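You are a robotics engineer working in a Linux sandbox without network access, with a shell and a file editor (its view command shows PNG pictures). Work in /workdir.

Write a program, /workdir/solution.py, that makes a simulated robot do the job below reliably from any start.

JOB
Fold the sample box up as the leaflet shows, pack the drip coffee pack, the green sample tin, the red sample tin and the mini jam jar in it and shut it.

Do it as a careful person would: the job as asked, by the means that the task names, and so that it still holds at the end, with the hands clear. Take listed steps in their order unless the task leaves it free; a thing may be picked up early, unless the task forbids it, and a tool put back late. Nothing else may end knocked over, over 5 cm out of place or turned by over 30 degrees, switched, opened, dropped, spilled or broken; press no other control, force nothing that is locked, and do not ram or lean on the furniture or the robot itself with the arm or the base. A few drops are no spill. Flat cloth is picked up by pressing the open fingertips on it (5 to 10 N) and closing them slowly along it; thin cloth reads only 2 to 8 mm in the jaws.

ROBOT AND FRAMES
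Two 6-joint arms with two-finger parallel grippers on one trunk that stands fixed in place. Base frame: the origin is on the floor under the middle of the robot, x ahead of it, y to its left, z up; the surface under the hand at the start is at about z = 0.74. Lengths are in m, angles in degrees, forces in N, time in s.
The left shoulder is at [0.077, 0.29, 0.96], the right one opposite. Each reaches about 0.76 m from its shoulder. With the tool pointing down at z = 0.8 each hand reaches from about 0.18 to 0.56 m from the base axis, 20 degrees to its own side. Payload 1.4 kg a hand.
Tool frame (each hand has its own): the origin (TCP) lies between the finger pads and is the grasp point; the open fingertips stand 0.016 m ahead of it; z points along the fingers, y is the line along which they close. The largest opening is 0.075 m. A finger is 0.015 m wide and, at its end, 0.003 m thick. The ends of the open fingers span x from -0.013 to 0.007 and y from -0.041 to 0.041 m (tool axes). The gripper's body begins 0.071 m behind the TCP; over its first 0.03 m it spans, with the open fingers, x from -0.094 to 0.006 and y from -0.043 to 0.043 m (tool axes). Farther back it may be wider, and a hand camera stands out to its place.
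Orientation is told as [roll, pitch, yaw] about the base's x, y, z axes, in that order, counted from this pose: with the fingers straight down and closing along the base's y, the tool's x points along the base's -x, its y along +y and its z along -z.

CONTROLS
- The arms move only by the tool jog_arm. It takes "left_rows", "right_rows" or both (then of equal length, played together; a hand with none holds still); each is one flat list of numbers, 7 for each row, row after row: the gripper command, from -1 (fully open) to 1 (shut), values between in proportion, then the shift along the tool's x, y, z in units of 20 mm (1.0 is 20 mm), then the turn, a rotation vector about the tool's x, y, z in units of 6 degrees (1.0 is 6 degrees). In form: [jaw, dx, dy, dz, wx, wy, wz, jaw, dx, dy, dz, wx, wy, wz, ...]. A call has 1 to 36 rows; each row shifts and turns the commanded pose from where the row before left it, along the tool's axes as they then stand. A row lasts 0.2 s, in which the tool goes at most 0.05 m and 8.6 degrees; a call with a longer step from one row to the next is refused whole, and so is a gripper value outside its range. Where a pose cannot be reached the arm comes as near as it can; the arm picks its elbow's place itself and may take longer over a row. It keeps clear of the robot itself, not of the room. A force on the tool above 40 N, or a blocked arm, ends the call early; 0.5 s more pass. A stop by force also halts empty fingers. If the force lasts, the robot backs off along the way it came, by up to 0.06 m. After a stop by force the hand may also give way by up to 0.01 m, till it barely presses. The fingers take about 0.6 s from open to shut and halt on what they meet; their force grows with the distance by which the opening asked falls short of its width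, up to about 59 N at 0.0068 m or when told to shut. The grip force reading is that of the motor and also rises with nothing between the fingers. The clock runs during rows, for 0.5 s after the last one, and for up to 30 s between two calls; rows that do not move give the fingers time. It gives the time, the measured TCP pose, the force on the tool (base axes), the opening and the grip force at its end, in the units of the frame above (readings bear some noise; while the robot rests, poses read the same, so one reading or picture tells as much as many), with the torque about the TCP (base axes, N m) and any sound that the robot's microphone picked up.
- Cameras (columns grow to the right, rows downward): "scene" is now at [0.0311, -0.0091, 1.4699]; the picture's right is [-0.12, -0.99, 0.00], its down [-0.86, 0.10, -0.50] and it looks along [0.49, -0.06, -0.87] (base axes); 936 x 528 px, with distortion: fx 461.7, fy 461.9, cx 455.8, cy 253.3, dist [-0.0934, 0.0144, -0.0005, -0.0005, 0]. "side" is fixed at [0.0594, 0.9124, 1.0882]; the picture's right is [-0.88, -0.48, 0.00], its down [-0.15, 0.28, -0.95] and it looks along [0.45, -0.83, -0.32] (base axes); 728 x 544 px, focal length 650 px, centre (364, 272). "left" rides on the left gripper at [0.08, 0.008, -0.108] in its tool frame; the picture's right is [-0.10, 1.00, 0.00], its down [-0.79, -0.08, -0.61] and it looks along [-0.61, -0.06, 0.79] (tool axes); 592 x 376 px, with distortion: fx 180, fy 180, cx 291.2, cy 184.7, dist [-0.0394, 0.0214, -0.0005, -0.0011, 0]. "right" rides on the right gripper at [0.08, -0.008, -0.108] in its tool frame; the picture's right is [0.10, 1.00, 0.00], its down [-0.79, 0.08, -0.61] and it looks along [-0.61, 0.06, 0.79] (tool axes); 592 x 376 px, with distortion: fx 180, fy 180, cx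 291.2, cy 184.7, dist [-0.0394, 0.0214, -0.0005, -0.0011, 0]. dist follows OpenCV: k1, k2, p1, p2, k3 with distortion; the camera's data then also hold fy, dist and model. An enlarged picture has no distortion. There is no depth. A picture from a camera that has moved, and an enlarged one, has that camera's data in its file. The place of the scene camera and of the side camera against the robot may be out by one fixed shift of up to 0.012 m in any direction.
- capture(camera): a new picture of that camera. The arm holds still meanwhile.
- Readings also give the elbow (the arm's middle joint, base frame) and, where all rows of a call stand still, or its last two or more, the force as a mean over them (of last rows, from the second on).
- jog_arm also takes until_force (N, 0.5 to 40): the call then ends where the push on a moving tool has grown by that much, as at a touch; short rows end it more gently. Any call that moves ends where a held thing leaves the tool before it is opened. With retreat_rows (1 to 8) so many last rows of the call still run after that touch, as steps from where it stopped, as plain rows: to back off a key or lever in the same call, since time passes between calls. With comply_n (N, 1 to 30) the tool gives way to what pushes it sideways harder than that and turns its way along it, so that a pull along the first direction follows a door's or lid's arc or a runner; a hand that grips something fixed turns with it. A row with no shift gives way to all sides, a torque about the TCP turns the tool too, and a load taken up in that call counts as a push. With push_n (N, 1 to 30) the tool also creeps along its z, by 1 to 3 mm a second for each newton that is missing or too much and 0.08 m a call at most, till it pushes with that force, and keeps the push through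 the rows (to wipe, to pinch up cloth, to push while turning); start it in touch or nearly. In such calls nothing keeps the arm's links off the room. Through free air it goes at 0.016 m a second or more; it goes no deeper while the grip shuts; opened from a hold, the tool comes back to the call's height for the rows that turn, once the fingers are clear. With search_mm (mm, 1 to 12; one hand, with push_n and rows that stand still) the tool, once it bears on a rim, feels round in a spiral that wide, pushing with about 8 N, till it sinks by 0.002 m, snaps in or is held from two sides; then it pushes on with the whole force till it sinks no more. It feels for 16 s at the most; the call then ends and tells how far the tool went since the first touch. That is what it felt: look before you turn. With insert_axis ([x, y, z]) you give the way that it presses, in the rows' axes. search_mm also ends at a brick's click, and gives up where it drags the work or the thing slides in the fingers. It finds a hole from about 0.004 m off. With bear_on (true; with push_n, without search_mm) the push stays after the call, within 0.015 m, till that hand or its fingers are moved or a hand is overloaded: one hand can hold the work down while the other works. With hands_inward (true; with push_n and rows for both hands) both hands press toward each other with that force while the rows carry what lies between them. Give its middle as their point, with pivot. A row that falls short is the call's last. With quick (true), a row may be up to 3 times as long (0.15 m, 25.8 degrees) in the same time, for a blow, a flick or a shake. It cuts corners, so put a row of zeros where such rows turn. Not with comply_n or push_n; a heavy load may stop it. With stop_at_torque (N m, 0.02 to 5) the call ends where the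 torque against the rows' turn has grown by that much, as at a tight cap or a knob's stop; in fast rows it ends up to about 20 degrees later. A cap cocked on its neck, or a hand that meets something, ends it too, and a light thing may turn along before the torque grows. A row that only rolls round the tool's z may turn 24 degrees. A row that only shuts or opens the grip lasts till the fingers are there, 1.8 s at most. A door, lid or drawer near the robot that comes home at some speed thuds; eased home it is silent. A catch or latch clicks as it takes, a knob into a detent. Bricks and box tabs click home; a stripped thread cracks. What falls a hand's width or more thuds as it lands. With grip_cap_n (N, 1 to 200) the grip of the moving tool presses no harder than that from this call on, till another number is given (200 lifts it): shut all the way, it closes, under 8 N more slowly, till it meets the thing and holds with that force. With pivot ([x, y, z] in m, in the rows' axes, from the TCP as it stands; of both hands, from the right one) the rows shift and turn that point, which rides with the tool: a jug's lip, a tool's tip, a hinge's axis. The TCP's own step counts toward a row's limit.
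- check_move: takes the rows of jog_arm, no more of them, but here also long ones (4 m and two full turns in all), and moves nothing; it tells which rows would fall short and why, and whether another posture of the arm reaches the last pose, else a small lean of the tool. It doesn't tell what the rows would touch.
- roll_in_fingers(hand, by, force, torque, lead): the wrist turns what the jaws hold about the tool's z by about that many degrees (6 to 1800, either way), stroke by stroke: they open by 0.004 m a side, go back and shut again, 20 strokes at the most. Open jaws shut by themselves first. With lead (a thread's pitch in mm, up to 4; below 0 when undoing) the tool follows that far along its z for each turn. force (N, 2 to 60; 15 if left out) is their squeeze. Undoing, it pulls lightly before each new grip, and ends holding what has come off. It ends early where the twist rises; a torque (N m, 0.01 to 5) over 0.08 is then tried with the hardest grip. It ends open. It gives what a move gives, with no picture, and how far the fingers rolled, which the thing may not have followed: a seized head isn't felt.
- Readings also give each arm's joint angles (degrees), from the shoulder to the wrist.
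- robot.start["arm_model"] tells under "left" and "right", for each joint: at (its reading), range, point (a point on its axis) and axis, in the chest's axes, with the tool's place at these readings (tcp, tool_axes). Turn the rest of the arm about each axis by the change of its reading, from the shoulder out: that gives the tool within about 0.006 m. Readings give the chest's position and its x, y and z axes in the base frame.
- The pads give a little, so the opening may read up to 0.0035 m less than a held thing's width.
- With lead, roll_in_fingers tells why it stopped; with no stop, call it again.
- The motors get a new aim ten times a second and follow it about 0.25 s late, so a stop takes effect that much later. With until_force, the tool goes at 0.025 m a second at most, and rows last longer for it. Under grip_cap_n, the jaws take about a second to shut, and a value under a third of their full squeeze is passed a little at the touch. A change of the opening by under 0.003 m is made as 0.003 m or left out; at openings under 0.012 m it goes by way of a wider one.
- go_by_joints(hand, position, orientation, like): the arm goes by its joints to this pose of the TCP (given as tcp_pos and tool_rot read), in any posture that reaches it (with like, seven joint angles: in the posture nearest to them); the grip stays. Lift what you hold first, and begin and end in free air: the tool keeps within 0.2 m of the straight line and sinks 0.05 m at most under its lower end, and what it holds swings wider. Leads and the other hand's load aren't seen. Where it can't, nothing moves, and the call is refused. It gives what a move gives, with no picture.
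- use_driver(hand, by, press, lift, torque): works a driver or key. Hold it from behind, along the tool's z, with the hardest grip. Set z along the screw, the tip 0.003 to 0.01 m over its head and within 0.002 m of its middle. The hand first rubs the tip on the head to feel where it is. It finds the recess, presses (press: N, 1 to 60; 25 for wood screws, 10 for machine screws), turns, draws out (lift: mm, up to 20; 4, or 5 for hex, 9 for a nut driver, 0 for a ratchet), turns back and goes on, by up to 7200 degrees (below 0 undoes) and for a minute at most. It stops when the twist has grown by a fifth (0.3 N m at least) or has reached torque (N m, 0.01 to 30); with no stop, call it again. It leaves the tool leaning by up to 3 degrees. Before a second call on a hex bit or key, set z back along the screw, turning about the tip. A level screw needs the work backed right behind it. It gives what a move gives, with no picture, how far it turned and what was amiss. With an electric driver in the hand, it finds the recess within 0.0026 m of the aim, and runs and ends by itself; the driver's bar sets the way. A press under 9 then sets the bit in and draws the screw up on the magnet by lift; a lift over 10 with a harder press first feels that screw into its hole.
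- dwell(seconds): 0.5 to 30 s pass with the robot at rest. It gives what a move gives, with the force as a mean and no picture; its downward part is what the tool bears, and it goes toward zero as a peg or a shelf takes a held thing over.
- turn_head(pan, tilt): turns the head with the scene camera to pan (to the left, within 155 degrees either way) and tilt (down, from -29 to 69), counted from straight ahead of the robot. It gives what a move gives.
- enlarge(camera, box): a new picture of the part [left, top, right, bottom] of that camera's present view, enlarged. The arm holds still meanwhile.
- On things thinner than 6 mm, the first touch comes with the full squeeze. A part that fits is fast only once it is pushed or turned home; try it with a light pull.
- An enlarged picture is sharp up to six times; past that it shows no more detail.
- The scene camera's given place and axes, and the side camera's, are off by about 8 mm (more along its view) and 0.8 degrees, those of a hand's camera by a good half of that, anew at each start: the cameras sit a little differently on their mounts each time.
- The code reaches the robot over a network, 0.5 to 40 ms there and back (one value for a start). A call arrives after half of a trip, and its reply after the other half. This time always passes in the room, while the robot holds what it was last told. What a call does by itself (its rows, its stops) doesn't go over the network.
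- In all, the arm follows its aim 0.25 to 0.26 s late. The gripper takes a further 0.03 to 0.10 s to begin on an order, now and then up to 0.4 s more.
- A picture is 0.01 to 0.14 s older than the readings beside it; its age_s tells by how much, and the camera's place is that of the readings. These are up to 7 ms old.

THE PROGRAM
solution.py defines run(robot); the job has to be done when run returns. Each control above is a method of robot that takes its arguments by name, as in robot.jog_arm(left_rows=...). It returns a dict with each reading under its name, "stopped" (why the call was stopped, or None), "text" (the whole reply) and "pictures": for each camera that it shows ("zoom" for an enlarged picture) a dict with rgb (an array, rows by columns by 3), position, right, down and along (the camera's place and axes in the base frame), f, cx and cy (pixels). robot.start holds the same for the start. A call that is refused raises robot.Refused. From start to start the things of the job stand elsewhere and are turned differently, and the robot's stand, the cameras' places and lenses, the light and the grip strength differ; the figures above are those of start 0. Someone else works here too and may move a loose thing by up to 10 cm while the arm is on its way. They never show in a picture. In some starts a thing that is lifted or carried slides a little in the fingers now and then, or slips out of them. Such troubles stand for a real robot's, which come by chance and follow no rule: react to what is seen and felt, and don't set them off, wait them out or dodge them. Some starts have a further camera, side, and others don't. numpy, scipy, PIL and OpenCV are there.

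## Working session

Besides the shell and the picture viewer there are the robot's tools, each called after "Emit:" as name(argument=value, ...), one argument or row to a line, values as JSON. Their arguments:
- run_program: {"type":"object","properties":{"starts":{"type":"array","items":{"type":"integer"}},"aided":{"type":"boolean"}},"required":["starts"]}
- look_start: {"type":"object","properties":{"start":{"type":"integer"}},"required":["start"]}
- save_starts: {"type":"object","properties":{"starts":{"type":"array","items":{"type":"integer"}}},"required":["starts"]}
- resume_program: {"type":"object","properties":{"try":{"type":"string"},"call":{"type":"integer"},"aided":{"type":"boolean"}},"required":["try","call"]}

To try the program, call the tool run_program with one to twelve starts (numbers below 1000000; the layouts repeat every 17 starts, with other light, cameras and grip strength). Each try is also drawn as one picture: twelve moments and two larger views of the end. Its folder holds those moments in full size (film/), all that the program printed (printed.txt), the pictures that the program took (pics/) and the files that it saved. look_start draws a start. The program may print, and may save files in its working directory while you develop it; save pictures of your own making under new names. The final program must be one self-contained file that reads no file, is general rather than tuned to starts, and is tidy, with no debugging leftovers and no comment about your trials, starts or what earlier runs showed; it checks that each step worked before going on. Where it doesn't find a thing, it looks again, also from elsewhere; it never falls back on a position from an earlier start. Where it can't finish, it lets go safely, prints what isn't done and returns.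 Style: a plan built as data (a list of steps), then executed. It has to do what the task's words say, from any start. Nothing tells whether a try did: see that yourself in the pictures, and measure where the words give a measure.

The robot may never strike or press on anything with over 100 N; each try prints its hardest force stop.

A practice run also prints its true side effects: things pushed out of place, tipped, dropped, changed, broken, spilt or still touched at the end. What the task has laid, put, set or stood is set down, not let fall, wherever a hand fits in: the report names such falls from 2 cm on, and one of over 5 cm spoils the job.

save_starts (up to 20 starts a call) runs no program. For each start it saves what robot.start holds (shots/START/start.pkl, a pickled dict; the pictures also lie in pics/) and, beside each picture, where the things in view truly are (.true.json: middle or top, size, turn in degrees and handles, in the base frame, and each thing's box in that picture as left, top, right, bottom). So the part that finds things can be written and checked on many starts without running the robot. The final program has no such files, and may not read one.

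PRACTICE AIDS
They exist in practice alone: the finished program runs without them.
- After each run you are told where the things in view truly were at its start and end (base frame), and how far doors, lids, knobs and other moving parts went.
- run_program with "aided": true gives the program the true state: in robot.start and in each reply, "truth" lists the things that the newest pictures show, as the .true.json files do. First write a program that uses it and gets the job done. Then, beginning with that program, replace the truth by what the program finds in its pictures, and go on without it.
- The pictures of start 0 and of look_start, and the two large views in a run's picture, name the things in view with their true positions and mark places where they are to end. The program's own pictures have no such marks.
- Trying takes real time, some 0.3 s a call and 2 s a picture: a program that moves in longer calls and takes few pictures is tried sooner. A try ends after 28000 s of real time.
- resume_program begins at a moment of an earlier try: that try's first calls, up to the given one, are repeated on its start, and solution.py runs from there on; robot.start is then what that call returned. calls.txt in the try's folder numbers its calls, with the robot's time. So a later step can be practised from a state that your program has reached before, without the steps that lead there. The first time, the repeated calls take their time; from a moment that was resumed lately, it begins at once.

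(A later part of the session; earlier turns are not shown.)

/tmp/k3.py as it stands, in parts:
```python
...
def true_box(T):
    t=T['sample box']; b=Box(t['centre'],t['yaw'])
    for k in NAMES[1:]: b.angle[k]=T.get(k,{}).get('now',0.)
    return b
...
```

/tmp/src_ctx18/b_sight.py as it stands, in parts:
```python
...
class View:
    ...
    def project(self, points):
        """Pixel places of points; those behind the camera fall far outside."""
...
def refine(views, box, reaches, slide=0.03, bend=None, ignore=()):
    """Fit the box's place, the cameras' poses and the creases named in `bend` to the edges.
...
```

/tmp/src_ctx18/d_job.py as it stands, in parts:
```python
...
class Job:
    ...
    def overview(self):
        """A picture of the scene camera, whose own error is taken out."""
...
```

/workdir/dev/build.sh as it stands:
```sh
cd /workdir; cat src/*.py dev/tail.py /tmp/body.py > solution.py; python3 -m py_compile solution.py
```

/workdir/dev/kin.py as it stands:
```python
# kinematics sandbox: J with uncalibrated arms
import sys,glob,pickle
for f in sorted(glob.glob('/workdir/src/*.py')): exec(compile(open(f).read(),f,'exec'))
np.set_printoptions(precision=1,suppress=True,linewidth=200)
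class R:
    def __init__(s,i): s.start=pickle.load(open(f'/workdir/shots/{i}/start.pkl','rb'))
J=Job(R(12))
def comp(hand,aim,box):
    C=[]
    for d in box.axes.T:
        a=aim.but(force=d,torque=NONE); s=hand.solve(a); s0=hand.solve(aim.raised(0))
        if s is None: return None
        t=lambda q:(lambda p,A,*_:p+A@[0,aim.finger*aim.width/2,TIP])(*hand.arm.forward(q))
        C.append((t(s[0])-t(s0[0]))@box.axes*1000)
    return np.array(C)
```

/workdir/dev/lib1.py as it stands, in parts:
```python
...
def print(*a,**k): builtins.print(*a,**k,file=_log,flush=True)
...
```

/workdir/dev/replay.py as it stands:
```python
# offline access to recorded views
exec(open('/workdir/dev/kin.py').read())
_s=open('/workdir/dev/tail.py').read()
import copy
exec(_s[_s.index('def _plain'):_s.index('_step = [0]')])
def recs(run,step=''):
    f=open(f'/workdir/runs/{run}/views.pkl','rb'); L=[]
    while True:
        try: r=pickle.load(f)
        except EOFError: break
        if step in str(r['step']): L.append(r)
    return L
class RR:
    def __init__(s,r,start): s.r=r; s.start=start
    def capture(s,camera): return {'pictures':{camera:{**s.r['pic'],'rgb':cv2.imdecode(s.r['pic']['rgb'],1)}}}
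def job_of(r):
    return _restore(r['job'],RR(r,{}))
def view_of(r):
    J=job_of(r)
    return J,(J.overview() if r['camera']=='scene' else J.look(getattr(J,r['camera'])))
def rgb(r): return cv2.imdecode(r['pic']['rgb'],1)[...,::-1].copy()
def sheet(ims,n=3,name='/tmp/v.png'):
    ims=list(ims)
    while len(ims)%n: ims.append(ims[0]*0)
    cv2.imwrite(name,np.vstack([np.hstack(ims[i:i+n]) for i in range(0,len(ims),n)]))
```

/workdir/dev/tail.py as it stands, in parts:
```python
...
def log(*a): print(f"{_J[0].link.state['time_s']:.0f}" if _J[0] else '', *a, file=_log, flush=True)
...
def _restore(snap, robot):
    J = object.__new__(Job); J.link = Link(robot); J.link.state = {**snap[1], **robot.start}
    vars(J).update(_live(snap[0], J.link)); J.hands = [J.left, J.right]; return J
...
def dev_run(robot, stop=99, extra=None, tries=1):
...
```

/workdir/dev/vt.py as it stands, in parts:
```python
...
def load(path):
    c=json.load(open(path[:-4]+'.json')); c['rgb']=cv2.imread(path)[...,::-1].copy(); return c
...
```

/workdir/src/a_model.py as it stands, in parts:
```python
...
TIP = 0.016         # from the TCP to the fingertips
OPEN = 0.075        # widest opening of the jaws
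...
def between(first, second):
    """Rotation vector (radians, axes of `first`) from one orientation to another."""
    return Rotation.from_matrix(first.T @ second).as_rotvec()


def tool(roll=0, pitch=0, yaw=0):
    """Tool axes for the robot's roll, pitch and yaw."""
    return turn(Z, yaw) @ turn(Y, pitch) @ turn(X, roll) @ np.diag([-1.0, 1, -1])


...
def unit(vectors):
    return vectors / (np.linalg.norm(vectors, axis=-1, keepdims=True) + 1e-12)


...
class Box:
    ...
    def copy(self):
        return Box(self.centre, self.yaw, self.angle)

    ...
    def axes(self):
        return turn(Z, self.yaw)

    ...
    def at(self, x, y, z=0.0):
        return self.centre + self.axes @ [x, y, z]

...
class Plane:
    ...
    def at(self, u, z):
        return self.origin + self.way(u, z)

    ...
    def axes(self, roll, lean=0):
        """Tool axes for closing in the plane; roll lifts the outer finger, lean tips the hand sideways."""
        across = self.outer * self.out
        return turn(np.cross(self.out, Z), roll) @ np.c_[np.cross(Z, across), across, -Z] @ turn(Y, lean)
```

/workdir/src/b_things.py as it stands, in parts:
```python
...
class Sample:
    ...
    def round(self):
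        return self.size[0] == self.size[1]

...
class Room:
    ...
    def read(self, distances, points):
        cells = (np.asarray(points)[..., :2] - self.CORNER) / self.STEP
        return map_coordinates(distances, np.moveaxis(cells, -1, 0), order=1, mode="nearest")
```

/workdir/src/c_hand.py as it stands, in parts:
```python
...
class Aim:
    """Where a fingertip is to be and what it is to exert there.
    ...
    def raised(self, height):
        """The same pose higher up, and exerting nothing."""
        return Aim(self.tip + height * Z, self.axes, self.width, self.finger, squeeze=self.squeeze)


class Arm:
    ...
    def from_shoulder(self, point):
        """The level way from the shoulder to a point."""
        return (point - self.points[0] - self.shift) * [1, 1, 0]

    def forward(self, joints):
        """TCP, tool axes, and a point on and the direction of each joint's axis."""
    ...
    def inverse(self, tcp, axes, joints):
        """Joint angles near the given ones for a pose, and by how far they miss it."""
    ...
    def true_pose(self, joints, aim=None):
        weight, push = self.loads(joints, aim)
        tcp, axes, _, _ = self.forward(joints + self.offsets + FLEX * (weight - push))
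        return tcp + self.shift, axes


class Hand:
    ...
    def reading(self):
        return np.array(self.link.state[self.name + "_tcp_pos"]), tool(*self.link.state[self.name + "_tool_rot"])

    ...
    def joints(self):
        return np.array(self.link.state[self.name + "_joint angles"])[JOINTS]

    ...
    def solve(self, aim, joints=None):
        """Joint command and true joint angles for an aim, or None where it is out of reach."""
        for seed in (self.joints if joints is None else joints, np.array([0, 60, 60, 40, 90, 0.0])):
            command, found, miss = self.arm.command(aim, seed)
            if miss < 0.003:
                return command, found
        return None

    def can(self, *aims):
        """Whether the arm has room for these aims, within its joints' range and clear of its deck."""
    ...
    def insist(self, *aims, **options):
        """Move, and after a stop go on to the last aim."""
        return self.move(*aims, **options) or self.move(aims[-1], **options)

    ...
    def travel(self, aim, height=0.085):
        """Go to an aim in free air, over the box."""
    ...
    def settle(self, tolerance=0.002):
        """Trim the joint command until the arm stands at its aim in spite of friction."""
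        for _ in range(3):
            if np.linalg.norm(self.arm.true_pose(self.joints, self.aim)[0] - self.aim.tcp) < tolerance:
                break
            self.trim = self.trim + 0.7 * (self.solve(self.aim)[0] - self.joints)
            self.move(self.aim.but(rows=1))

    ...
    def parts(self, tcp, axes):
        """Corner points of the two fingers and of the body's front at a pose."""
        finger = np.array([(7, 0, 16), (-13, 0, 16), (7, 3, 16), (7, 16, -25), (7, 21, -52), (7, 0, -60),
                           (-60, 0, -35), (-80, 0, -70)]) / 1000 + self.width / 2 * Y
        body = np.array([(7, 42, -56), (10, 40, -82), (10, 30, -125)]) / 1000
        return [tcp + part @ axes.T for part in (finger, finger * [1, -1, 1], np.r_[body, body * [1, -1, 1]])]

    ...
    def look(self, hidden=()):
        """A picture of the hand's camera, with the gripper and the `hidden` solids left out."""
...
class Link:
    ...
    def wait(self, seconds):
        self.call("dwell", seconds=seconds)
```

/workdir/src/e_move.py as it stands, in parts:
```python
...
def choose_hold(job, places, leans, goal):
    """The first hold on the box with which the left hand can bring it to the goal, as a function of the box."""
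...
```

```bash
cd /workdir; cat > /tmp/k8.py <<'P'
exec(open('/tmp/k3.py').read().split('def work')[0])
R=[r for r in recs(sys.argv[1]) if 'pic' in r]; ims=[]
for s in R:
    if s['camera']!='scene' or round(s['job'][1]['time_s']) not in map(int,sys.argv[2:]): continue
    J,vs=view_of(s); h=J.left
    im=cv2.resize(rgb(s),None,fx=4,fy=4,interpolation=cv2.INTER_CUBIC); im=np.clip(im*1.5,0,255).astype(np.uint8)
    tcp,ax=h.arm.true_pose(h.joints,h.aim); _,_,pts,_=h.arm.forward(h.joints+h.arm.offsets)
    for P in h.parts(tcp,ax):
        cv2.polylines(im,[cv2.convexHull((vs.project(P)*4+1.5).round().astype(np.int32))],True,(0,255,0),1)
    for p in vs.project(pts+h.arm.shift): cv2.circle(im,tuple((p*4+1.5).round().astype(int)),5,(0,0,255),-1)
    ims.append(im[350:1200,1400:2250])
sheet(ims,2)
P
python3 /tmp/k8.py 151_start87 992 1003 1024 1026
```

```text
(no output)
```

View /tmp/v.png

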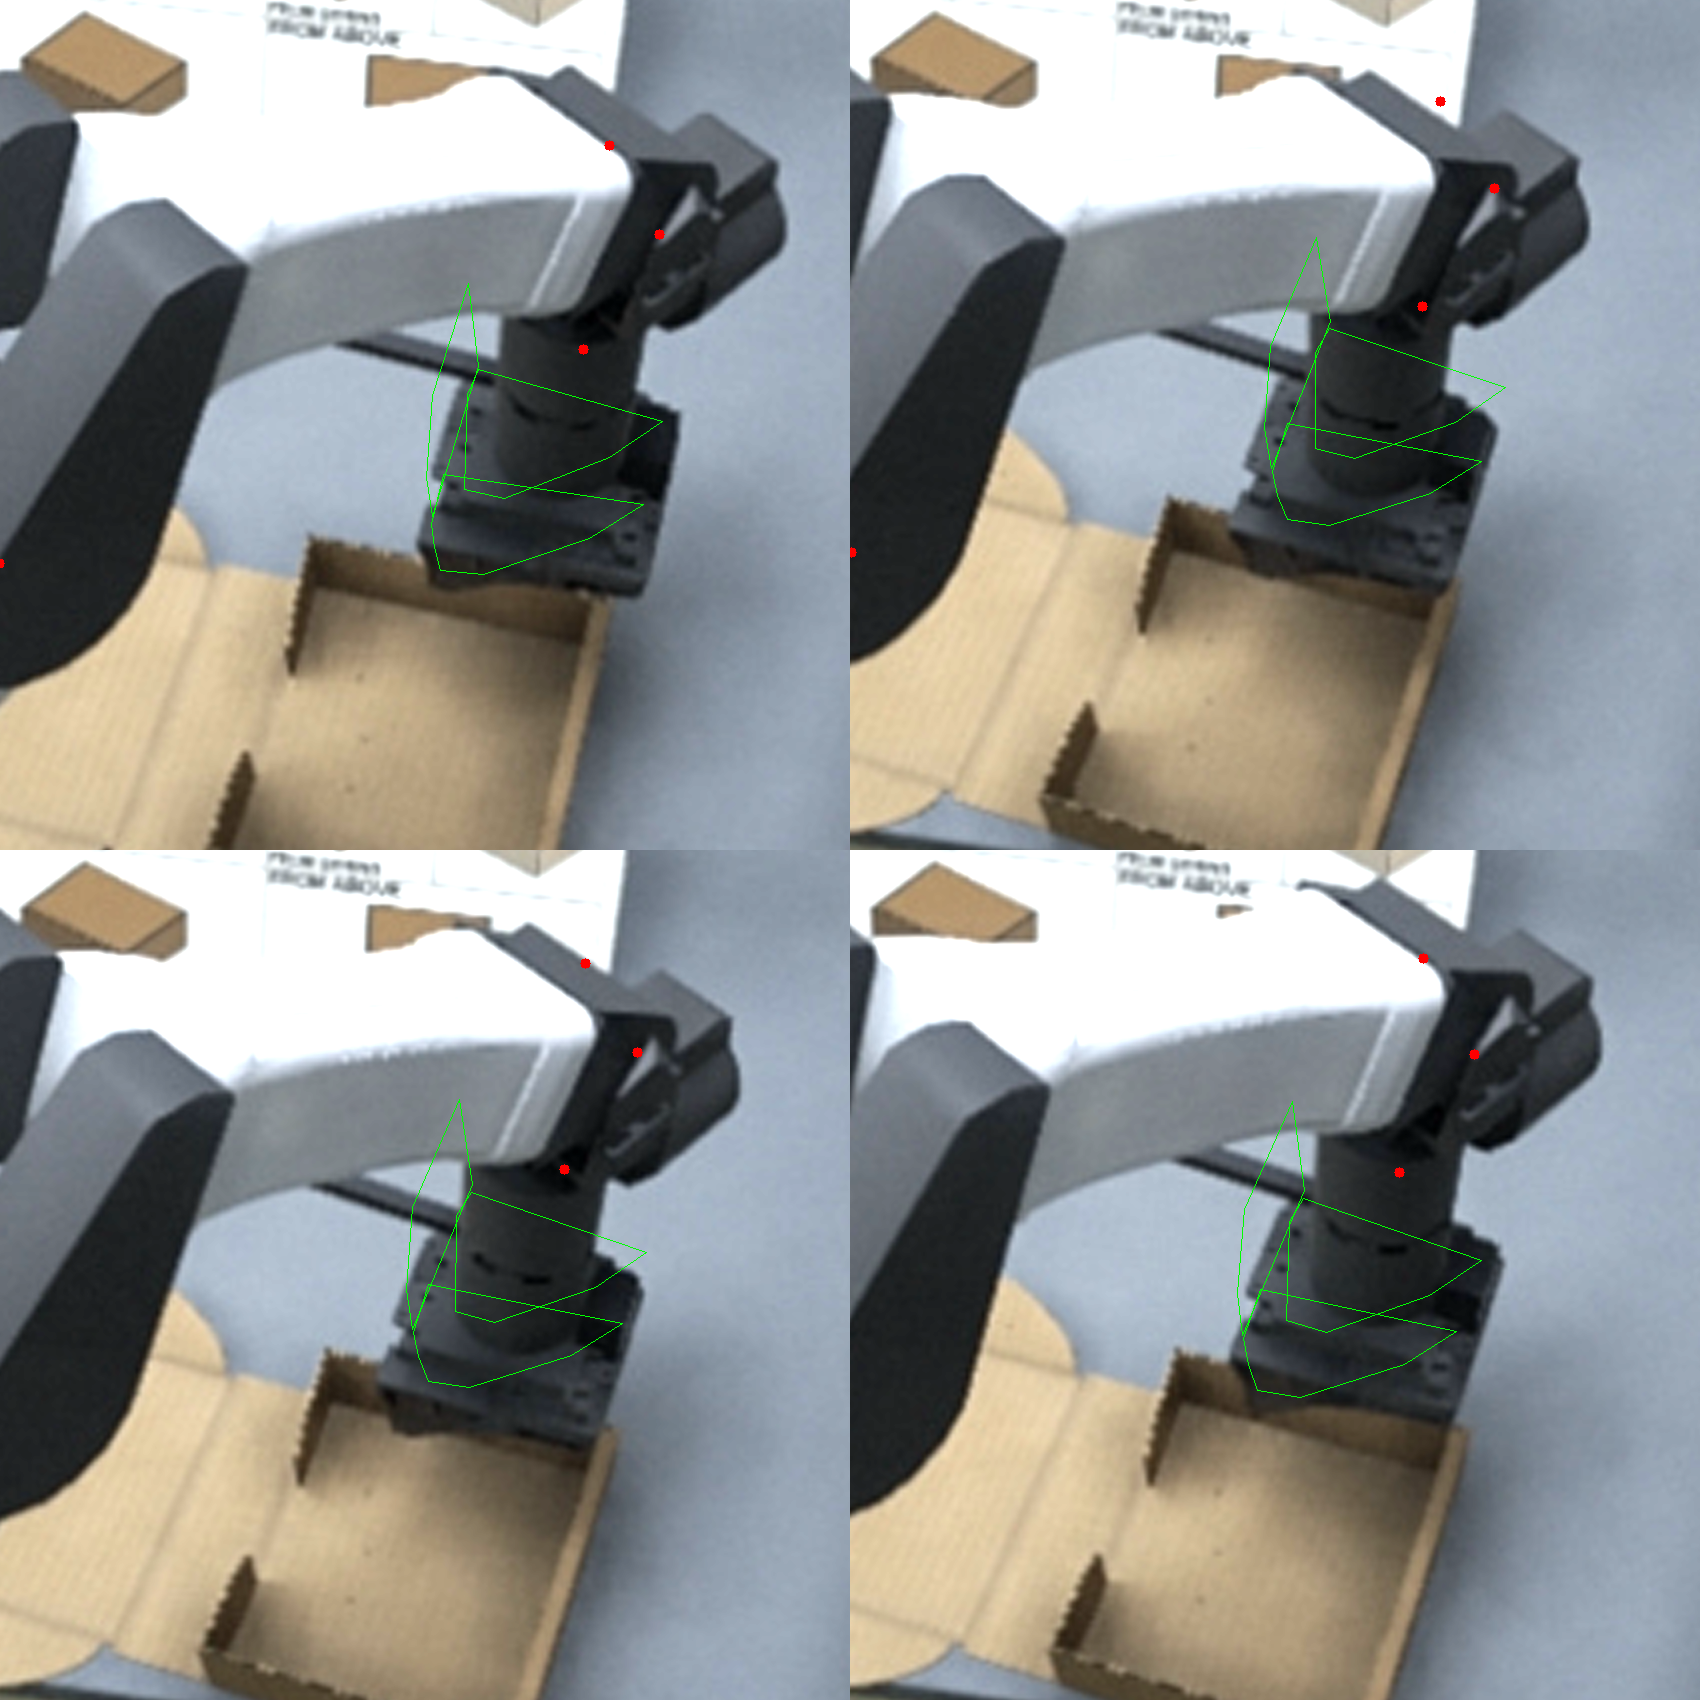

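```bash
cd /workdir; cat > /tmp/k9.py <<'P'
exec(open('/tmp/k3.py').read().split('def work')[0])
np.set_printoptions(precision=1, suppress=True, linewidth=200)
def work(run):
  R=[r for r in recs(run) if 'pic' in r]; out=[]
  for s,r in zip(R,R[1:]):
    if s['camera']!='scene' or r['camera']!='left' or 'calib' in r['step'] or 'lid' in r['step']: continue
    if r['job'][1]['left_joint angles'][3]>58: continue
    J,vs=view_of(s); J,v=view_of(r); h=J.left
    b=true_box(r['truth']); vs.sway=(1e-5,1e-3)
    refine([vs],b,(14,8,4,2,2))
    e0,a0=v.eye,v.axes; rad=unit(h.arm.from_shoulder(h.tip())); tan=np.cross(Z,rad); best=[]
    for d in np.arange(-0.035,0.016,0.005):
        v.eye,v.axes=e0+d*rad,a0; v.sway=(0.005,1.5)
        sh,c=refine([v],b.copy(),(5,4,2,2),slide=1e-5); best.append((c[0]*sh[0],d,sh[0],v.eye,v.axes))
    sc,_,sh,v.eye,v.axes=max(best,key=lambda t:t[0])
    tip=v.mounted[1].T@(TIP*Z-v.mounted[0])
    dt=(v.eye+v.axes@tip-e0-a0@tip)*1000; dr=np.degrees(a0@between(a0,v.axes))
    _,_,pts,sp=h.arm.forward(h.joints+h.arm.offsets)
    out.append((h.joints[2],f"{run} {J.link.state['time_s']:.0f} {sh:.2f} rad {dt@rad:5.1f} tan {dt@tan:5.1f} z {dt[2]:5.1f} rot {sp[3:]@dr} q {h.joints} lead {(h.arm.inverse(*h.target,h.joints)[0]-h.joints)[1:4]} read {h.reading[0]*1000}"))
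  return [o[1] for o in sorted(out)]
with Pool(2) as p:
    for o in p.map(work,sys.argv[1:]): print('\n'.join(o[:22])); print()
P
python3 /tmp/k9.py 151_start87 155_start87 151_start57 151_start55 | cut -c5-
```

```text
start87 893 0.74 rad   3.5 tan  -0.9 z   0.1 rot [-0.7 -0.5  0.3] q [ 36.8  65.4  37.6  83.8  90.6 -66.7] lead [ 1.  -0.6  1.1] read [458.9  54.3 837.3]
start87 1213 0.78 rad  -6.2 tan  -1.0 z  -0.8 rot [-0.7  0.4  0.5] q [ 36.4  64.3  40.7  83.2  90.7 -67.8] lead [-0.6  1.5 -0.8] read [455.4  61.8 834. ]
start87 848 0.71 rad -24.8 tan   1.5 z -12.4 rot [1.9 1.  0.4] q [ 35.2  62.8  43.1  81.9  90.6 -68.9] lead [ 0.5 -0.1  0.1] read [459.5  70.9 835.7]
start87 1237 0.67 rad -30.2 tan   1.0 z -11.8 rot [1.  1.8 0.1] q [ 35.2  62.1  43.4  81.2  90.6 -68.9] lead [ 1.2 -0.4  0.8] read [462.   68.7 839.3]
start87 1003 0.68 rad -29.6 tan   1.5 z -13.2 rot [1.2 1.7 0.4] q [ 35.1  62.3  43.6  80.8  90.6 -69.1] lead [ 1.  -0.6  1.2] read [462.7  69.1 837.1]
start87 1085 0.54 rad -35.2 tan   1.6 z -10.9 rot [0.7 1.5 0.6] q [ 35.   62.2  43.8  80.6  90.7 -69.2] lead [ 1.1 -0.8  1.4] read [463.3  69.8 836.8]
start87 837 0.65 rad -28.3 tan   3.1 z -11.9 rot [1.7 1.7 0.6] q [ 35.2  62.4  44.1  81.   90.6 -69.1] lead [ 0.9 -1.1  1. ] read [459.7  70.6 834.3]
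start87 1225 0.57 rad -29.7 tan   1.5 z  -9.1 rot [0.8 1.6 0.4] q [ 35.2  62.6  44.2  80.8  90.6 -69.3] lead [ 0.7 -1.2  1.2] read [460.   70.5 832.3]
start87 1158 0.69 rad -29.2 tan   1.3 z  -8.5 rot [0.7 1.7 0.6] q [ 35.2  62.9  44.4  80.7  90.8 -69. ] lead [ 0.4 -1.4  1.3] read [459.1  71.3 829.5]
start87 1169 0.53 rad -35.6 tan   2.0 z -12.2 rot [0.8 1.6 0.4] q [ 35.3  61.7  44.4  80.   90.6 -69. ] lead [ 1.6 -1.4  2. ] read [462.9  66.8 838.4]
start87 904 0.62 rad -34.0 tan   2.2 z -10.8 rot [0.5 1.4 0.7] q [ 35.2  61.9  44.4  80.7  90.7 -69.2] lead [ 1.4 -1.4  1.3] read [460.6  69.8 836.8]
start87 1074 0.08 rad -34.4 tan   2.2 z  -1.5 rot [0.3 0.8 0.8] q [ 35.1  61.8  44.8  80.3  90.6 -69.2] lead [ 1.5 -1.8  1.7] read [461.2  70.8 836.4]
start87 1014 0.60 rad -28.9 tan   2.5 z  -7.6 rot [0.8 1.5 0.5] q [ 35.2  62.3  45.   80.8  90.7 -69.1] lead [ 1.  -2.   1.2] read [457.9  72.6 832.3]
start87 1147 0.68 rad -24.3 tan   3.1 z  -7.3 rot [0.6 1.5 1.2] q [ 35.2  62.5  45.1  80.4  90.7 -69. ] lead [ 0.8 -2.1  1.6] read [458.2  71.5 829.8]
start87 1063 0.53 rad -32.8 tan   2.5 z  -9.7 rot [0.8 1.9 0.6] q [ 35.3  61.9  45.3  79.4  90.6 -69.1] lead [ 1.4 -2.3  2.6] read [461.4  68.4 832.5]
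start87 1136 0.75 rad  -8.1 tan   0.0 z  -1.5 rot [-0.8  0.6  0.7] q [ 36.5  61.3  45.4  80.2  90.7 -64.8] lead [-0.1  1.7 -0.2] read [451.5  62.2 838.1]
start87 1247 0.57 rad -39.4 tan   2.4 z -11.4 rot [0.5 1.5 0.5] q [ 35.1  61.6  45.5  79.6  90.7 -68.9] lead [ 1.7 -2.5  2.4] read [461.4  70.2 834.3]
start87 1024 0.70 rad -25.7 tan   0.8 z  -9.5 rot [1.4 1.7 0.6] q [ 35.1  61.5  46.   80.3  90.6 -69.3] lead [ 1.8 -3.   1.7] read [457.5  72.7 834.3]
start87 850 0.71 rad -10.2 tan  -0.0 z  -8.2 rot [1.2 0.  0.4] q [ 35.2  59.8  47.2  82.6  90.6 -69. ] lead [-1.5  0.8 -0.6] read [447.9  79.  844.5]
start87 906 0.74 rad  -8.3 tan  -2.5 z  -7.5 rot [ 1.3  0.1 -0.2] q [ 35.2  58.9  48.3  81.8  90.7 -69.2] lead [-0.6 -0.3  0.2] read [448.4  78.4 847.1]
start87 1052 0.79 rad  -9.5 tan  -0.8 z  -4.7 rot [0.7 0.3 0.3] q [ 36.8  60.3  48.6  79.2  90.7 -62.3] lead [ 0.2 -0.3  0.2] read [441.7  65.1 833.7]
start87 992 0.76 rad -12.2 tan   0.0 z  -2.5 rot [-0.7  0.6  0.7] q [ 36.7  60.5  48.6  79.3  90.6 -63.4] lead [-0.2  0.3 -0.1] read [442.6  66.3 832.3]

start87 987 0.53 rad -32.7 tan   2.3 z -10.1 rot [0.7 1.7 0.4] q [ 35.1  62.4  43.3  81.   90.6 -69.3] lead [ 0.9 -0.3  1. ] read [463.3  69.4 837.1]
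start87 1011 0.40 rad -37.6 tan   4.1 z  -5.5 rot [0.5 1.7 0.5] q [ 35.2  62.2  44.3  80.5  90.6 -69.1] lead [ 1.1 -1.3  1.5] read [461.3  69.7 834.9]
start87 1026 0.71 rad -23.5 tan   1.4 z -12.0 rot [1.7 0.9 0.5] q [ 35.2  62.7  44.5  81.1  90.7 -69.2] lead [ 0.6 -1.5  0.9] read [457.8  72.6 830.7]
start87 976 0.76 rad -11.7 tan  -0.2 z  -5.0 rot [0.2 0.5 0.3] q [ 36.4  62.6  44.5  81.3  90.5 -64.4] lead [-0. -0. -0.] read [448.3  64.8 831.7]
start87 997 0.56 rad -37.4 tan   3.1 z -10.6 rot [0.3 1.  0.8] q [ 35.2  61.4  44.9  80.4  90.7 -69.1] lead [ 1.9 -1.9  1.6] read [460.9  69.9 838.5]
start87 998 0.70 rad  -9.2 tan  -0.6 z  -4.9 rot [ 0.6  0.7 -0. ] q [ 35.2  59.3  48.1  81.7  90.7 -69.1] lead [-1.  -0.1  0.3] read [448.8  78.5 844.1]
start87 1027 0.75 rad  -9.1 tan  -2.0 z  -7.5 rot [ 1.1  0.2 -0.3] q [ 35.2  58.5  49.7  81.3  90.7 -69.1] lead [-0.2 -1.7  0.7] read [445.4  80.5 844.5]
start87 1097 0.94 rad  -9.1 tan  -1.5 z  -4.5 rot [ 0.2  0.4 -0.1] q [ 11.1  57.1  54.7  75.9  90.8 -91.8] lead [ 0.8 -0.7  0.5] read [520.6 257.  830. ]
start87 1145 0.93 rad  -7.5 tan  -1.2 z  -2.7 rot [ 0.   0.6 -0. ] q [ 10.9  55.3  57.6  74.7  90.8 -90.1] lead [ 0.4  0.6 -0.3] read [514.8 259.8 832.5]

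start57 853 0.91 rad  -3.9 tan   0.6 z  -4.6 rot [0.9 0.4 0.1] q [ 39.9  57.8  51.8  66.5  89.5 -66.8] lead [-0.4 -0.1  0.2] read [463.9  13.1 834. ]
start57 666 0.89 rad  -5.6 tan   2.5 z  -3.3 rot [0.6 0.4 0.1] q [ 39.7  58.   51.9  66.2  89.4 -66.9] lead [-0.7 -0.1  0.5] read [464.4  14.2 831.9]
start57 776 0.83 rad  -4.3 tan   0.9 z  -6.1 rot [ 1.3 -0.1 -0. ] q [ 39.9  57.7  52.1  66.2  89.5 -66.5] lead [-0.4 -0.4  0.5] read [463.1  13.4 833.2]
start57 843 0.85 rad  -4.6 tan   0.7 z  -3.6 rot [0.3 0.  0.4] q [ 40.6  55.4  54.7  65.4  89.4 -61.3] lead [ 0.3  0.1 -0.1] read [452.7  11.5 840.1]
start57 766 0.85 rad  -4.2 tan   0.4 z  -4.1 rot [0.3 0.2 0.1] q [ 40.3  55.5  55.3  65.2  89.5 -57.4] lead [-0.1  0.2 -0.2] read [450.3  16.2 836.5]

start55 605 0.83 rad  -3.7 tan   2.2 z  -4.0 rot [0.2 0.6 0.4] q [ 35.   59.5  49.8  71.2  89.5 -68.5] lead [-1.   0.5 -0.3] read [476.5  57.  829.4]
start55 735 0.84 rad  -4.4 tan   2.3 z  -4.2 rot [0.2 0.5 0.2] q [ 35.3  59.3  50.1  70.9  89.7 -68.3] lead [-0.8  0.2 -0. ] read [475.7  55.2 829.6]
start55 724 0.80 rad  -5.0 tan   0.5 z  -2.5 rot [-0.2  0.6  0.4] q [ 35.5  56.2  54.3  69.   89.7 -63.2] lead [ 0.3 -0.2  0.1] read [467.   57.  836.5]
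start55 190 0.99 rad  -2.8 tan   2.2 z  -0.8 rot [-0.   0.4  0. ] q [ 20.6  55.9  56.7  67.5  90.  -72.3] lead [-0.5  0.2 -0. ] read [518.9 172.3 829.6]
```

```bash
cd /workdir; python3 /tmp/k8.py 151_start87 893 1213 1136 848; python3 -c "
import cv2; cv2.imwrite('/tmp/v.png',cv2.resize(cv2.imread('/tmp/v.png'),None,fx=0.65,fy=0.65,interpolation=cv2.INTER_AREA))"; sed -n '/== 14 /,/== 16 /p' runs/151_start87/log.txt | cut -c1-130
```

```text
820 == 14 set the box for packing (call 647, real 998) [0.402 0.210 y2 t0 L=89 R=89 LFe=90 RFe=90 LBe=92 RBe=94 F=90 T=79 I=100]
822   fit [16.5 37.6] 1 err [ 8.2 -3.4] -0.7  (0.1s)
824   fit [4.3 0.6] 0 err [12.6 -2.8] -0.7  (0.1s)
837   fit [-9.4  9.2] 1 err [ 2.5 -3.1] 0.3  (0.6s)
848   fit FAILED [0.364 0.072 y-10 t0 L=89 R=90 LFe=90 RFe=90 LBe=92 RBe=94 F=90 T=79 I=100]
850   fit [-0.9  1.3] 1 err [12. -7.] 0.2  (0.6s)
850 == 15 check the back ears (call 674, real 1037) [0.364 0.072 y-10 t0 L=89 R=90 LFe=90 RFe=90 LBe=92 RBe=94 F=90 T=79 I=100]
853   fit [-8.5  4.5] -0 err [ 3.5 -2.4] 0.2 RBe=93/94 LBe=92/92 (0.6s)
853 == 16 fold the flap up (call 678, real 1041) [0.364 0.072 y-10 t0 L=89 R=90 LFe=90 RFe=90 LBe=92 RBe=94 F=90 T=79 I=100]
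```

View /tmp/v.png

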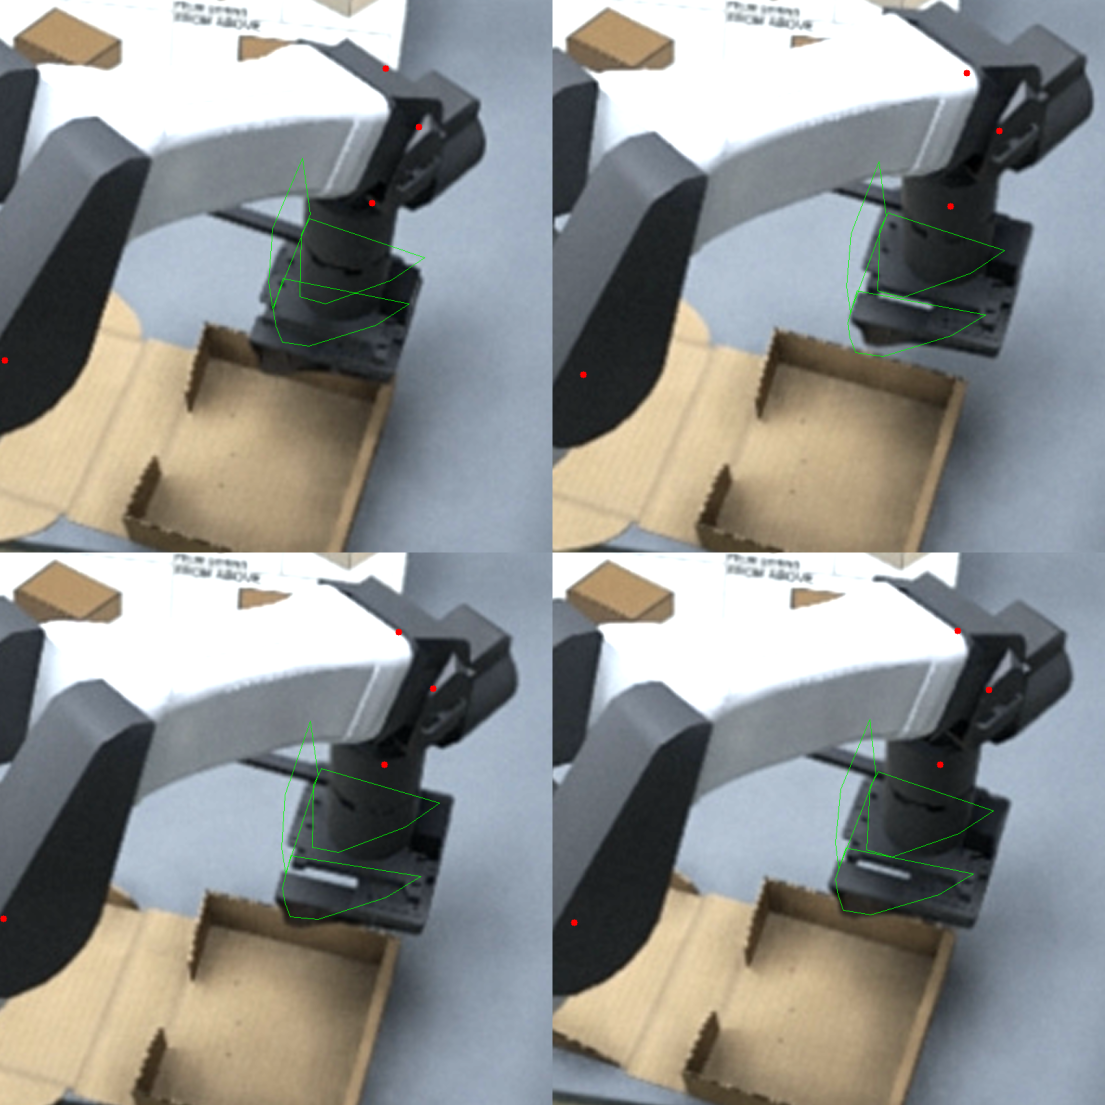

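```bash
cd /workdir; cp /tmp/body.py /tmp/body_trace.py; cat > /tmp/body.py <<'P'
def radial(J, tag):
    h=J.left; vs=J.overview(); v=J.look(h); b=true_box(); vs.sway=(1e-5,1e-3); refine([vs],b,(14,8,4,2,2))
    e0,a0=v.eye,v.axes; rad=unit(h.arm.from_shoulder(h.tip())); best=[]
    for d in np.arange(-0.035,0.016,0.005):
        v.eye,v.axes=e0+d*rad,a0; v.sway=(0.005,1.5)
        sh,c=refine([v],b.copy(),(5,4,2,2),slide=1e-5); best.append((c[0]*sh[0],d,sh[0],v.eye,v.axes))
    sc,_,sh,v.eye,v.axes=max(best,key=lambda t:t[0])
    tip=v.mounted[1].T@(TIP*Z-v.mounted[0]); dt=(v.eye+v.axes@tip-e0-a0@tip)*1000
    log(tag,f'{sh:.2f} rad {dt@rad:.0f} z {dt[2]:.0f}',h.joints,(h.arm.inverse(*h.target,h.joints)[0]-h.joints)[1:4],h.reading[0]*1000,h.trim, J.link.state['left_wrist_force'])
def extra(J):
    h=J.left; goal=J.station
    hold=choose_hold(J,[(0.0885,0,0.028)],(0,),goal)
    up=hold(goal,0.04).raised(0.05)
    h.travel(up); radial(J,'from above'); J.link.wait(2); radial(J,'waited')
    b=true_box(); b.centre+=[0.009,-0.005,0]
    h.insist(hold(b,0.05)); radial(J,'down')
    h.insist(hold(b,0.05).raised(0.04),rest=0); h.insist(up); radial(J,'up'); J.link.wait(2); radial(J,'waited')
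    h.insist(hold(b,0.05)); h.insist(hold(b, 0.003, squeeze=OPEN, rows=3), rest=5, grip=18); radial(J,'gripped')
    h.insist(hold(goal, 0.003, squeeze=OPEN).raised(0.002), step=0.015, swing=4); h.settle(0.003); radial(J,'moved')
    h.insist(hold(goal, 0.04, rows=4), hold(goal, 0.04).raised(0.04), rest=0); h.travel(up); radial(J,'up'); J.link.wait(2); radial(J,'waited')
    h.insist(up); radial(J,'again'); h.insist(up.raised(-0.005)); radial(J,'lower')
def run(robot): dev_run(robot, stop=17, extra=extra)
P
sh dev/build.sh
```

```text
(no output)
```

Emit:
resume_program(
  try="151_start87",
  call=735,
  aided=true,
)

```text
start 87: the program ran to its end; ended at 960 s after 38 calls; force stops 0; side effects: none; picture: runs/156_start87/film.png
truly, at the start (base frame, m): sample box middle [0.479, 0.123, 0.741], turned -27.0 degrees; drip coffee pack middle [0.489, -0.297, 0.754], turned 61.0 degrees; sample box inside top [0.48, 0.124, 0.743], turned -27.0 degrees; sample tin middle [0.624, -0.115, 0.754], turned -159.0 degrees; sample tin middle [0.361, -0.121, 0.754], turned 11.0 degrees; mini jam jar middle [0.397, -0.198, 0.757], turned 133.0 degrees; sample box left front ear middle [0.332, 0.081, 0.741], turned to -0.0 degrees (shut 90.0, open 0.0); sample box wall top middle [0.418, 0.005, 0.741], turned to -0.0 degrees (shut 90.0, open 0.0); sample box front wall middle [0.431, 0.03, 0.741], turned to -0.0 degrees (shut 90.0, open 0.0); sample box inner wall middle [0.405, -0.02, 0.741], turned to -0.0 degrees (shut 90.0, open 0.0); sample box left side middle [0.38, 0.174, 0.741], turned to 0.0 degrees (shut 90.0, open 0.0); sample box right front ear middle [0.53, -0.022, 0.741], turned to -0.0 degrees (shut 90.0, open 0.0); sample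 box left back ear middle [0.428, 0.266, 0.741], turned to 0.0 degrees (shut 90.0, open 0.0); sample box right side middle [0.579, 0.071, 0.741], turned to 0.0 degrees (shut 90.0, open 0.0); sample box back wall middle [0.527, 0.215, 0.741], turned to -0.0 degrees (shut 90.0, open 0.0); sample box right back ear middle [0.626, 0.163, 0.741], turned to 0.0 degrees (shut 90.0, open 0.0)
truly, at the end (base frame, m): sample box middle [0.362, 0.069, 0.742], turned -10.0 degrees; drip coffee pack middle [0.489, -0.297, 0.754], turned 61.0 degrees; sample box inside top [0.363, 0.071, 0.743], turned -10.0 degrees; sample tin middle [0.546, -0.367, 0.755], turned -160.0 degrees; sample tin middle [0.353, -0.297, 0.755], turned 11.0 degrees; mini jam jar middle [0.395, -0.228, 0.757], turned 133.0 degrees; sample box right side middle [0.448, 0.054, 0.767], turned to 89.9 degrees (shut 90.0, open 0.0); sample box right back ear middle [0.433, 0.132, 0.767], turned to 94.0 degrees (shut 90.0, open 0.0); sample box right front ear middle [0.406, -0.015, 0.767], turned to 89.6 degrees (shut 90.0, open 0.0); sample box wall top middle [0.349, -0.005, 0.792], turned to 79.2 degrees (shut 90.0, open 0.0); sample box inner wall middle [0.35, -0.002, 0.768], turned to 99.8 degrees (shut 90.0, open 0.0); sample box front wall middle [0.349, -0.009, 0.767], turned to 89.5 degrees (shut 90.0, open 0.0); sample box back wall middle [0.381, 0.172, 0.742], turned to 0.0 degrees (shut 90.0, open 0.0); sample box left back ear middle [0.317, 0.154, 0.767], turned to 91.2 degrees (shut 90.0, open 0.0); sample box left side middle [0.277, 0.085, 0.767], turned to 88.8 degrees (shut 90.0, open 0.0); sample box right lid wing middle [0.498, 0.255, 0.742], turned to 0.4 degrees (shut 90.0, open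 0.0)
truly, parts that move: sample box left front ear turns from 90 (shut) to 0 (open) degrees: -0 at the start, -0 to -0 on the way, -0 at the end; sample box wall top turns from 90 (shut) to 0 (open) degrees: -0 at the start, -0 to 79.2 on the way, 79.2 at the end; sample box front wall turns from 90 (shut) to 0 (open) degrees: -0 at the start, -0 to 89.5 on the way, 89.5 at the end; sample box inner wall turns from 90 (shut) to 0 (open) degrees: -0 at the start, -0 to 99.8 on the way, 99.8 at the end; sample box left side turns from 90 (shut) to 0 (open) degrees: 0 at the start, 0 to 88.8 on the way, 88.8 at the end; sample box right front ear turns from 90 (shut) to 0 (open) degrees: -0 at the start, -0 to 89.6 on the way, 89.6 at the end; sample box left back ear turns from 90 (shut) to 0 (open) degrees: 0 at the start, 0 to 91.2 on the way, 91.2 at the end; sample box right side turns from 90 (shut) to 0 (open) degrees: 0 at the start, 0 to 89.9 on the way, 89.9 at the end
```

```bash
cd /workdir; cat runs/$(ls runs | tail -1)/log.txt | cut -c1-220 | head -60
```

```text
930 resumed /workdir/runs/155_start87/steps.pkl fold the right wing up 0.0
930 == 17 fold the right wing up (call 735, real 0) [0.363 0.068 y-10 t0 L=89 R=90 LFe=90 RFe=90 LBe=91 RBe=94 F=90 T=79 I=100 Fl=64]
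934 from above 0.00 rad -35 z -0 [ 35.1  68.7  30.9  87.8  90.7 -69.1] [ 0.6  0.5 -0.2] [470.3  64.2 838.2] [0. 0. 0. 0. 0. 0.] [6.8, -5.1, -0.3]
937 waited 0.81 rad -27 z -6 [ 35.2  69.2  31.   87.2  90.6 -69.1] [0.1 0.4 0.4] [470.4  63.1 833.9] [0. 0. 0. 0. 0. 0.] [2.7, -1.7, 0.8]
939 down 0.04 rad 15 z -0 [ 35.4  66.2  45.9  73.2  90.6 -68.6] [ 2.7 -2.3  2.6] [470.4  61.3 792.8] [0. 0. 0. 0. 0. 0.] [-7.0, 4.0, 1.6]
941 up 0.71 rad -5 z -2 [ 35.2  69.8  32.   87.4  90.6 -69. ] [-0.5 -0.6  0.2] [465.1  66.3 825.9] [0. 0. 0. 0. 0. 0.] [6.3, -4.7, 0.2]
944 waited 0.78 rad -26 z -4 [ 35.2  70.2  31.8  87.4  90.7 -69. ] [-0.9 -0.4  0.2] [465.   66.3 823.6] [0. 0. 0. 0. 0. 0.] [6.0, -4.1, 0.5]
950 gripped 0.69 rad -13 z -3 [ 35.4  69.4  43.   76.2  90.7 -68.2] [-0.5  0.6 -0.3] [463.5  65.3 780.3] [0. 0. 0. 0. 0. 0.] [-0.7, 0.4, 0.1]
951 moved 0.64 rad -15 z -3 [ 35.2  70.3  40.9  77.   90.7 -68.8] [-0.  -0.5  0.7] [467.7  65.  781.4] [0. 0. 0. 0. 0. 0.] [5.9, -4.5, -0.7]
955 up 0.78 rad -17 z -2 [ 35.3  69.7  29.8  88.3  90.7 -68.9] [-0.4  1.6 -0.7] [469.7  62.9 835.2] [0. 0. 0. 0. 0. 0.] [2.8, -4.0, 0.7]
957 waited 0.78 rad -28 z -7 [ 35.2  68.9  32.6  87.1  90.7 -68.9] [ 0.4 -1.1  0.5] [466.   65.9 830.3] [0. 0. 0. 0. 0. 0.] [-3.1, 1.8, -1.1]
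959 again 0.77 rad -25 z -9 [ 35.2  68.9  32.5  87.1  90.7 -68.9] [ 0.4 -1.   0.5] [466.1  65.8 830.4] [0. 0. 0. 0. 0. 0.] [-3.3, 2.1, -0.4]
960 lower 0.78 rad -25 z -6 [ 35.4  69.4  32.   86.8  90.7 -68.9] [-0.2  0.7 -0.4] [467.9  63.3 828.6] [0. 0. 0. 0. 0. 0.] [2.0, -2.1, 0.9]
```

```bash
cd /workdir; cat > /tmp/k10.py <<'P'
exec(open('/workdir/dev/replay.py').read())
np.set_printoptions(precision=0, suppress=True, linewidth=200)
for f in sorted(glob.glob('/workdir/runs/1[45][015]_start*/steps.pkl')):
    S={s['name']:s for s in pickle.load(open(f,'rb'))}
    if 'check the back ears' not in S or 'set the box straight' not in S: continue
    out=f.split('/')[-2]+f" L{int(f.split('start')[1].split('/')[0])%17:2d}"
    for a,b in (('set the box straight','fold the left wall up'),('set the box for packing','check the back ears')):
        J=_restore(S[a]['job'],RR(None,{})); goal=_restore(S[b]['job'],RR(None,{})).station; h=J.left
        for x in ((0.0885,) if 'straight' in a else (0.0885,-0.0885)):
            q=[]
            for box in (J.box,goal):
                aim=Aim(box.at(x,0,0.028),box.axes@tool(0,0,-90),0.04).raised(0.05); s=h.solve(aim)
                q.append(f'{s[0][2]:3.0f}/{s[0][3]:2.0f}{"" if h.can(aim,aim.raised(-0.05)) else "x"}' if s else '  --  ')
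            out+=' | '+' '.join(q)
    print(out, h.arm.offsets[1:4].sum().round(), J.right.arm.offsets[1:4].sum().round())
P
python3 /tmp/k10.py | sort -k2
```

```text
140_start17 L 0 |  59/65  62/64 |  62/64  48/71 | 113/43 109/45 1.0 -2.0
145_start34 L 0 |  67/62  66/63 |  67/62  55/67 | 117/43 111/44 1.0 -2.0
151_start51 L 0 |  74/59  65/63 |  66/62  55/67 | 116/43 112/44 1.0 -2.0
141_start35 L 1 |  63/65  63/65 |  59/67  51/71 | 111/46 106/48 -1.0 0.0
151_start52 L 1 |  67/64  67/64 |  63/66  51/71 | 112/46 106/48 -1.0 1.0
151_start70 L 2 |  70/70  57/76 |  62/73   --   | 115/53  99/58 -9.0 -1.0
141_start36 L 2 |  75/68  58/75 |  62/74   --   | 116/52  97/59 -9.0 -1.0
145_start19 L 2 |  75/68  60/75 |  34/87x  19/94x | 102/57 101/57 -9.0 -1.0
145_start53 L 2 |  79/66  59/75 |  62/74   --   | 116/52 100/58 -9.0 -1.0
151_start87 L 2 |  83/64  58/75 |  58/75  31/88x | 114/53 103/56 -9.0 -1.0
141_start19 L 2 |  84/64  60/74 |  66/72  19/94x | 121/51 101/57 -9.0 -1.0
151_start54 L 3 |  64/65  59/68 |  56/69  35/79 | 113/46 105/49 -1.0 -2.0
141_start37 L 3 |  67/64  59/68 |  58/68  43/75 | 113/46 108/48 -1.0 -2.0
141_start38 L 4 |  59/67  60/66 |  63/65  49/72 | 117/44 111/46 -0.0 -5.0
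151_start55 L 4 |  63/65  61/66 |  64/65  50/71 | 117/44 112/46 -0.0 -5.0
151_start56 L 5 |  70/60  65/62 |  67/61  52/68 | 118/42 111/44 2.0 1.0
141_start39 L 5 |  75/58  68/61 |  68/61  58/66 | 119/42 114/43 2.0 1.0
145_start40 L 6 |  66/60  69/59 |  68/59  59/63 | 118/40 114/41 4.0 4.0
151_start57 L 6 |  67/60  66/60 |  72/57  52/67 | 121/40 110/43 4.0 5.0
140_start23 L 6 |  70/58  70/58 |  70/58  57/64 | 118/40 113/42 3.0 4.0
141_start41 L 7 |  65/63  67/62 |  68/62  55/68 | 117/43 112/45 0.0 2.0
151_start58 L 7 |  66/63  66/63 |  67/62  55/68 | 119/42 114/44 0.0 2.0
140_start24 L 7 |  75/59  64/64 |  63/64  51/69 | 116/43 111/45 0.0 2.0
145_start59 L 8 |  64/62  58/64 |  67/60  43/72 | 120/40 107/44 3.0 -7.0
145_start42 L 8 |  75/57  63/62 |  66/61  59/64 | 118/41 114/42 3.0 -6.0
140_start25 L 8 |  79/55  65/61 |  61/63  50/68 | 113/42 110/43 3.0 -7.0
151_start60 L 9 |  67/62  60/65 |  69/62  47/72 | 120/42 110/45 0.0 3.0
140_start26 L 9 |  70/61  61/65 |  65/64  45/73 | 117/43 108/46 0.0 3.0
145_start43 L 9 |  70/61  66/63 |  65/63  53/69 | 116/44 111/45 0.0 3.0
145_start44 L10 |  68/64  62/67 |  60/68  48/73 | 115/46 111/47 -2.0 1.0
140_start27 L10 |  75/61  62/67 |  60/68  49/73 | 115/46 111/47 -2.0 1.0
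151_start61 L10 |  83/58  61/67 |  66/65  47/74 | 119/45 110/47 -2.0 1.0
140_start28 L11 |  65/64  64/65 |  71/62  51/71 | 123/43 111/46 -1.0 0.0
141_start45 L11 |  67/64  59/67 |  57/68  40/76 | 113/46 106/48 -1.0 0.0
151_start62 L11 |  78/58  63/65 |  68/63  50/71 | 121/43 111/46 -0.0 0.0
141_start46 L12 |  71/61  65/63 |  68/62  52/69 | 119/42 111/45 1.0 1.0
145_start47 L13 |  62/63  64/62 |  61/63  50/68 | 114/42 111/43 2.0 4.0
140_start30 L13 |  68/60  66/61 |  67/61  53/67 | 117/42 111/43 2.0 4.0
140_start31 L14 |  58/69  64/66 |  64/66  51/71 | 116/46 111/47 -2.0 -1.0
145_start48 L14 |  60/67  60/67 |  63/66  46/74 | 115/46 109/47 -1.0 -1.0
145_start49 L15 |  44/79  59/72 |  61/71  34/84 | 114/50 104/53 -6.0 -4.0
140_start32 L15 |  46/77  47/77 |   --    27/87x |  87/59 105/53 -6.0 -4.0
141_start32 L15 |  46/78  59/72 |  67/68  36/83 | 119/48 105/53 -6.0 -4.0
140_start33 L16 |  64/67  49/74 |  53/72  36/80 | 111/48 104/50 -3.0 -2.0
145_start50 L16 |  65/66  62/68 |  69/64  50/73 | 122/45 112/48 -3.0 -2.0
```

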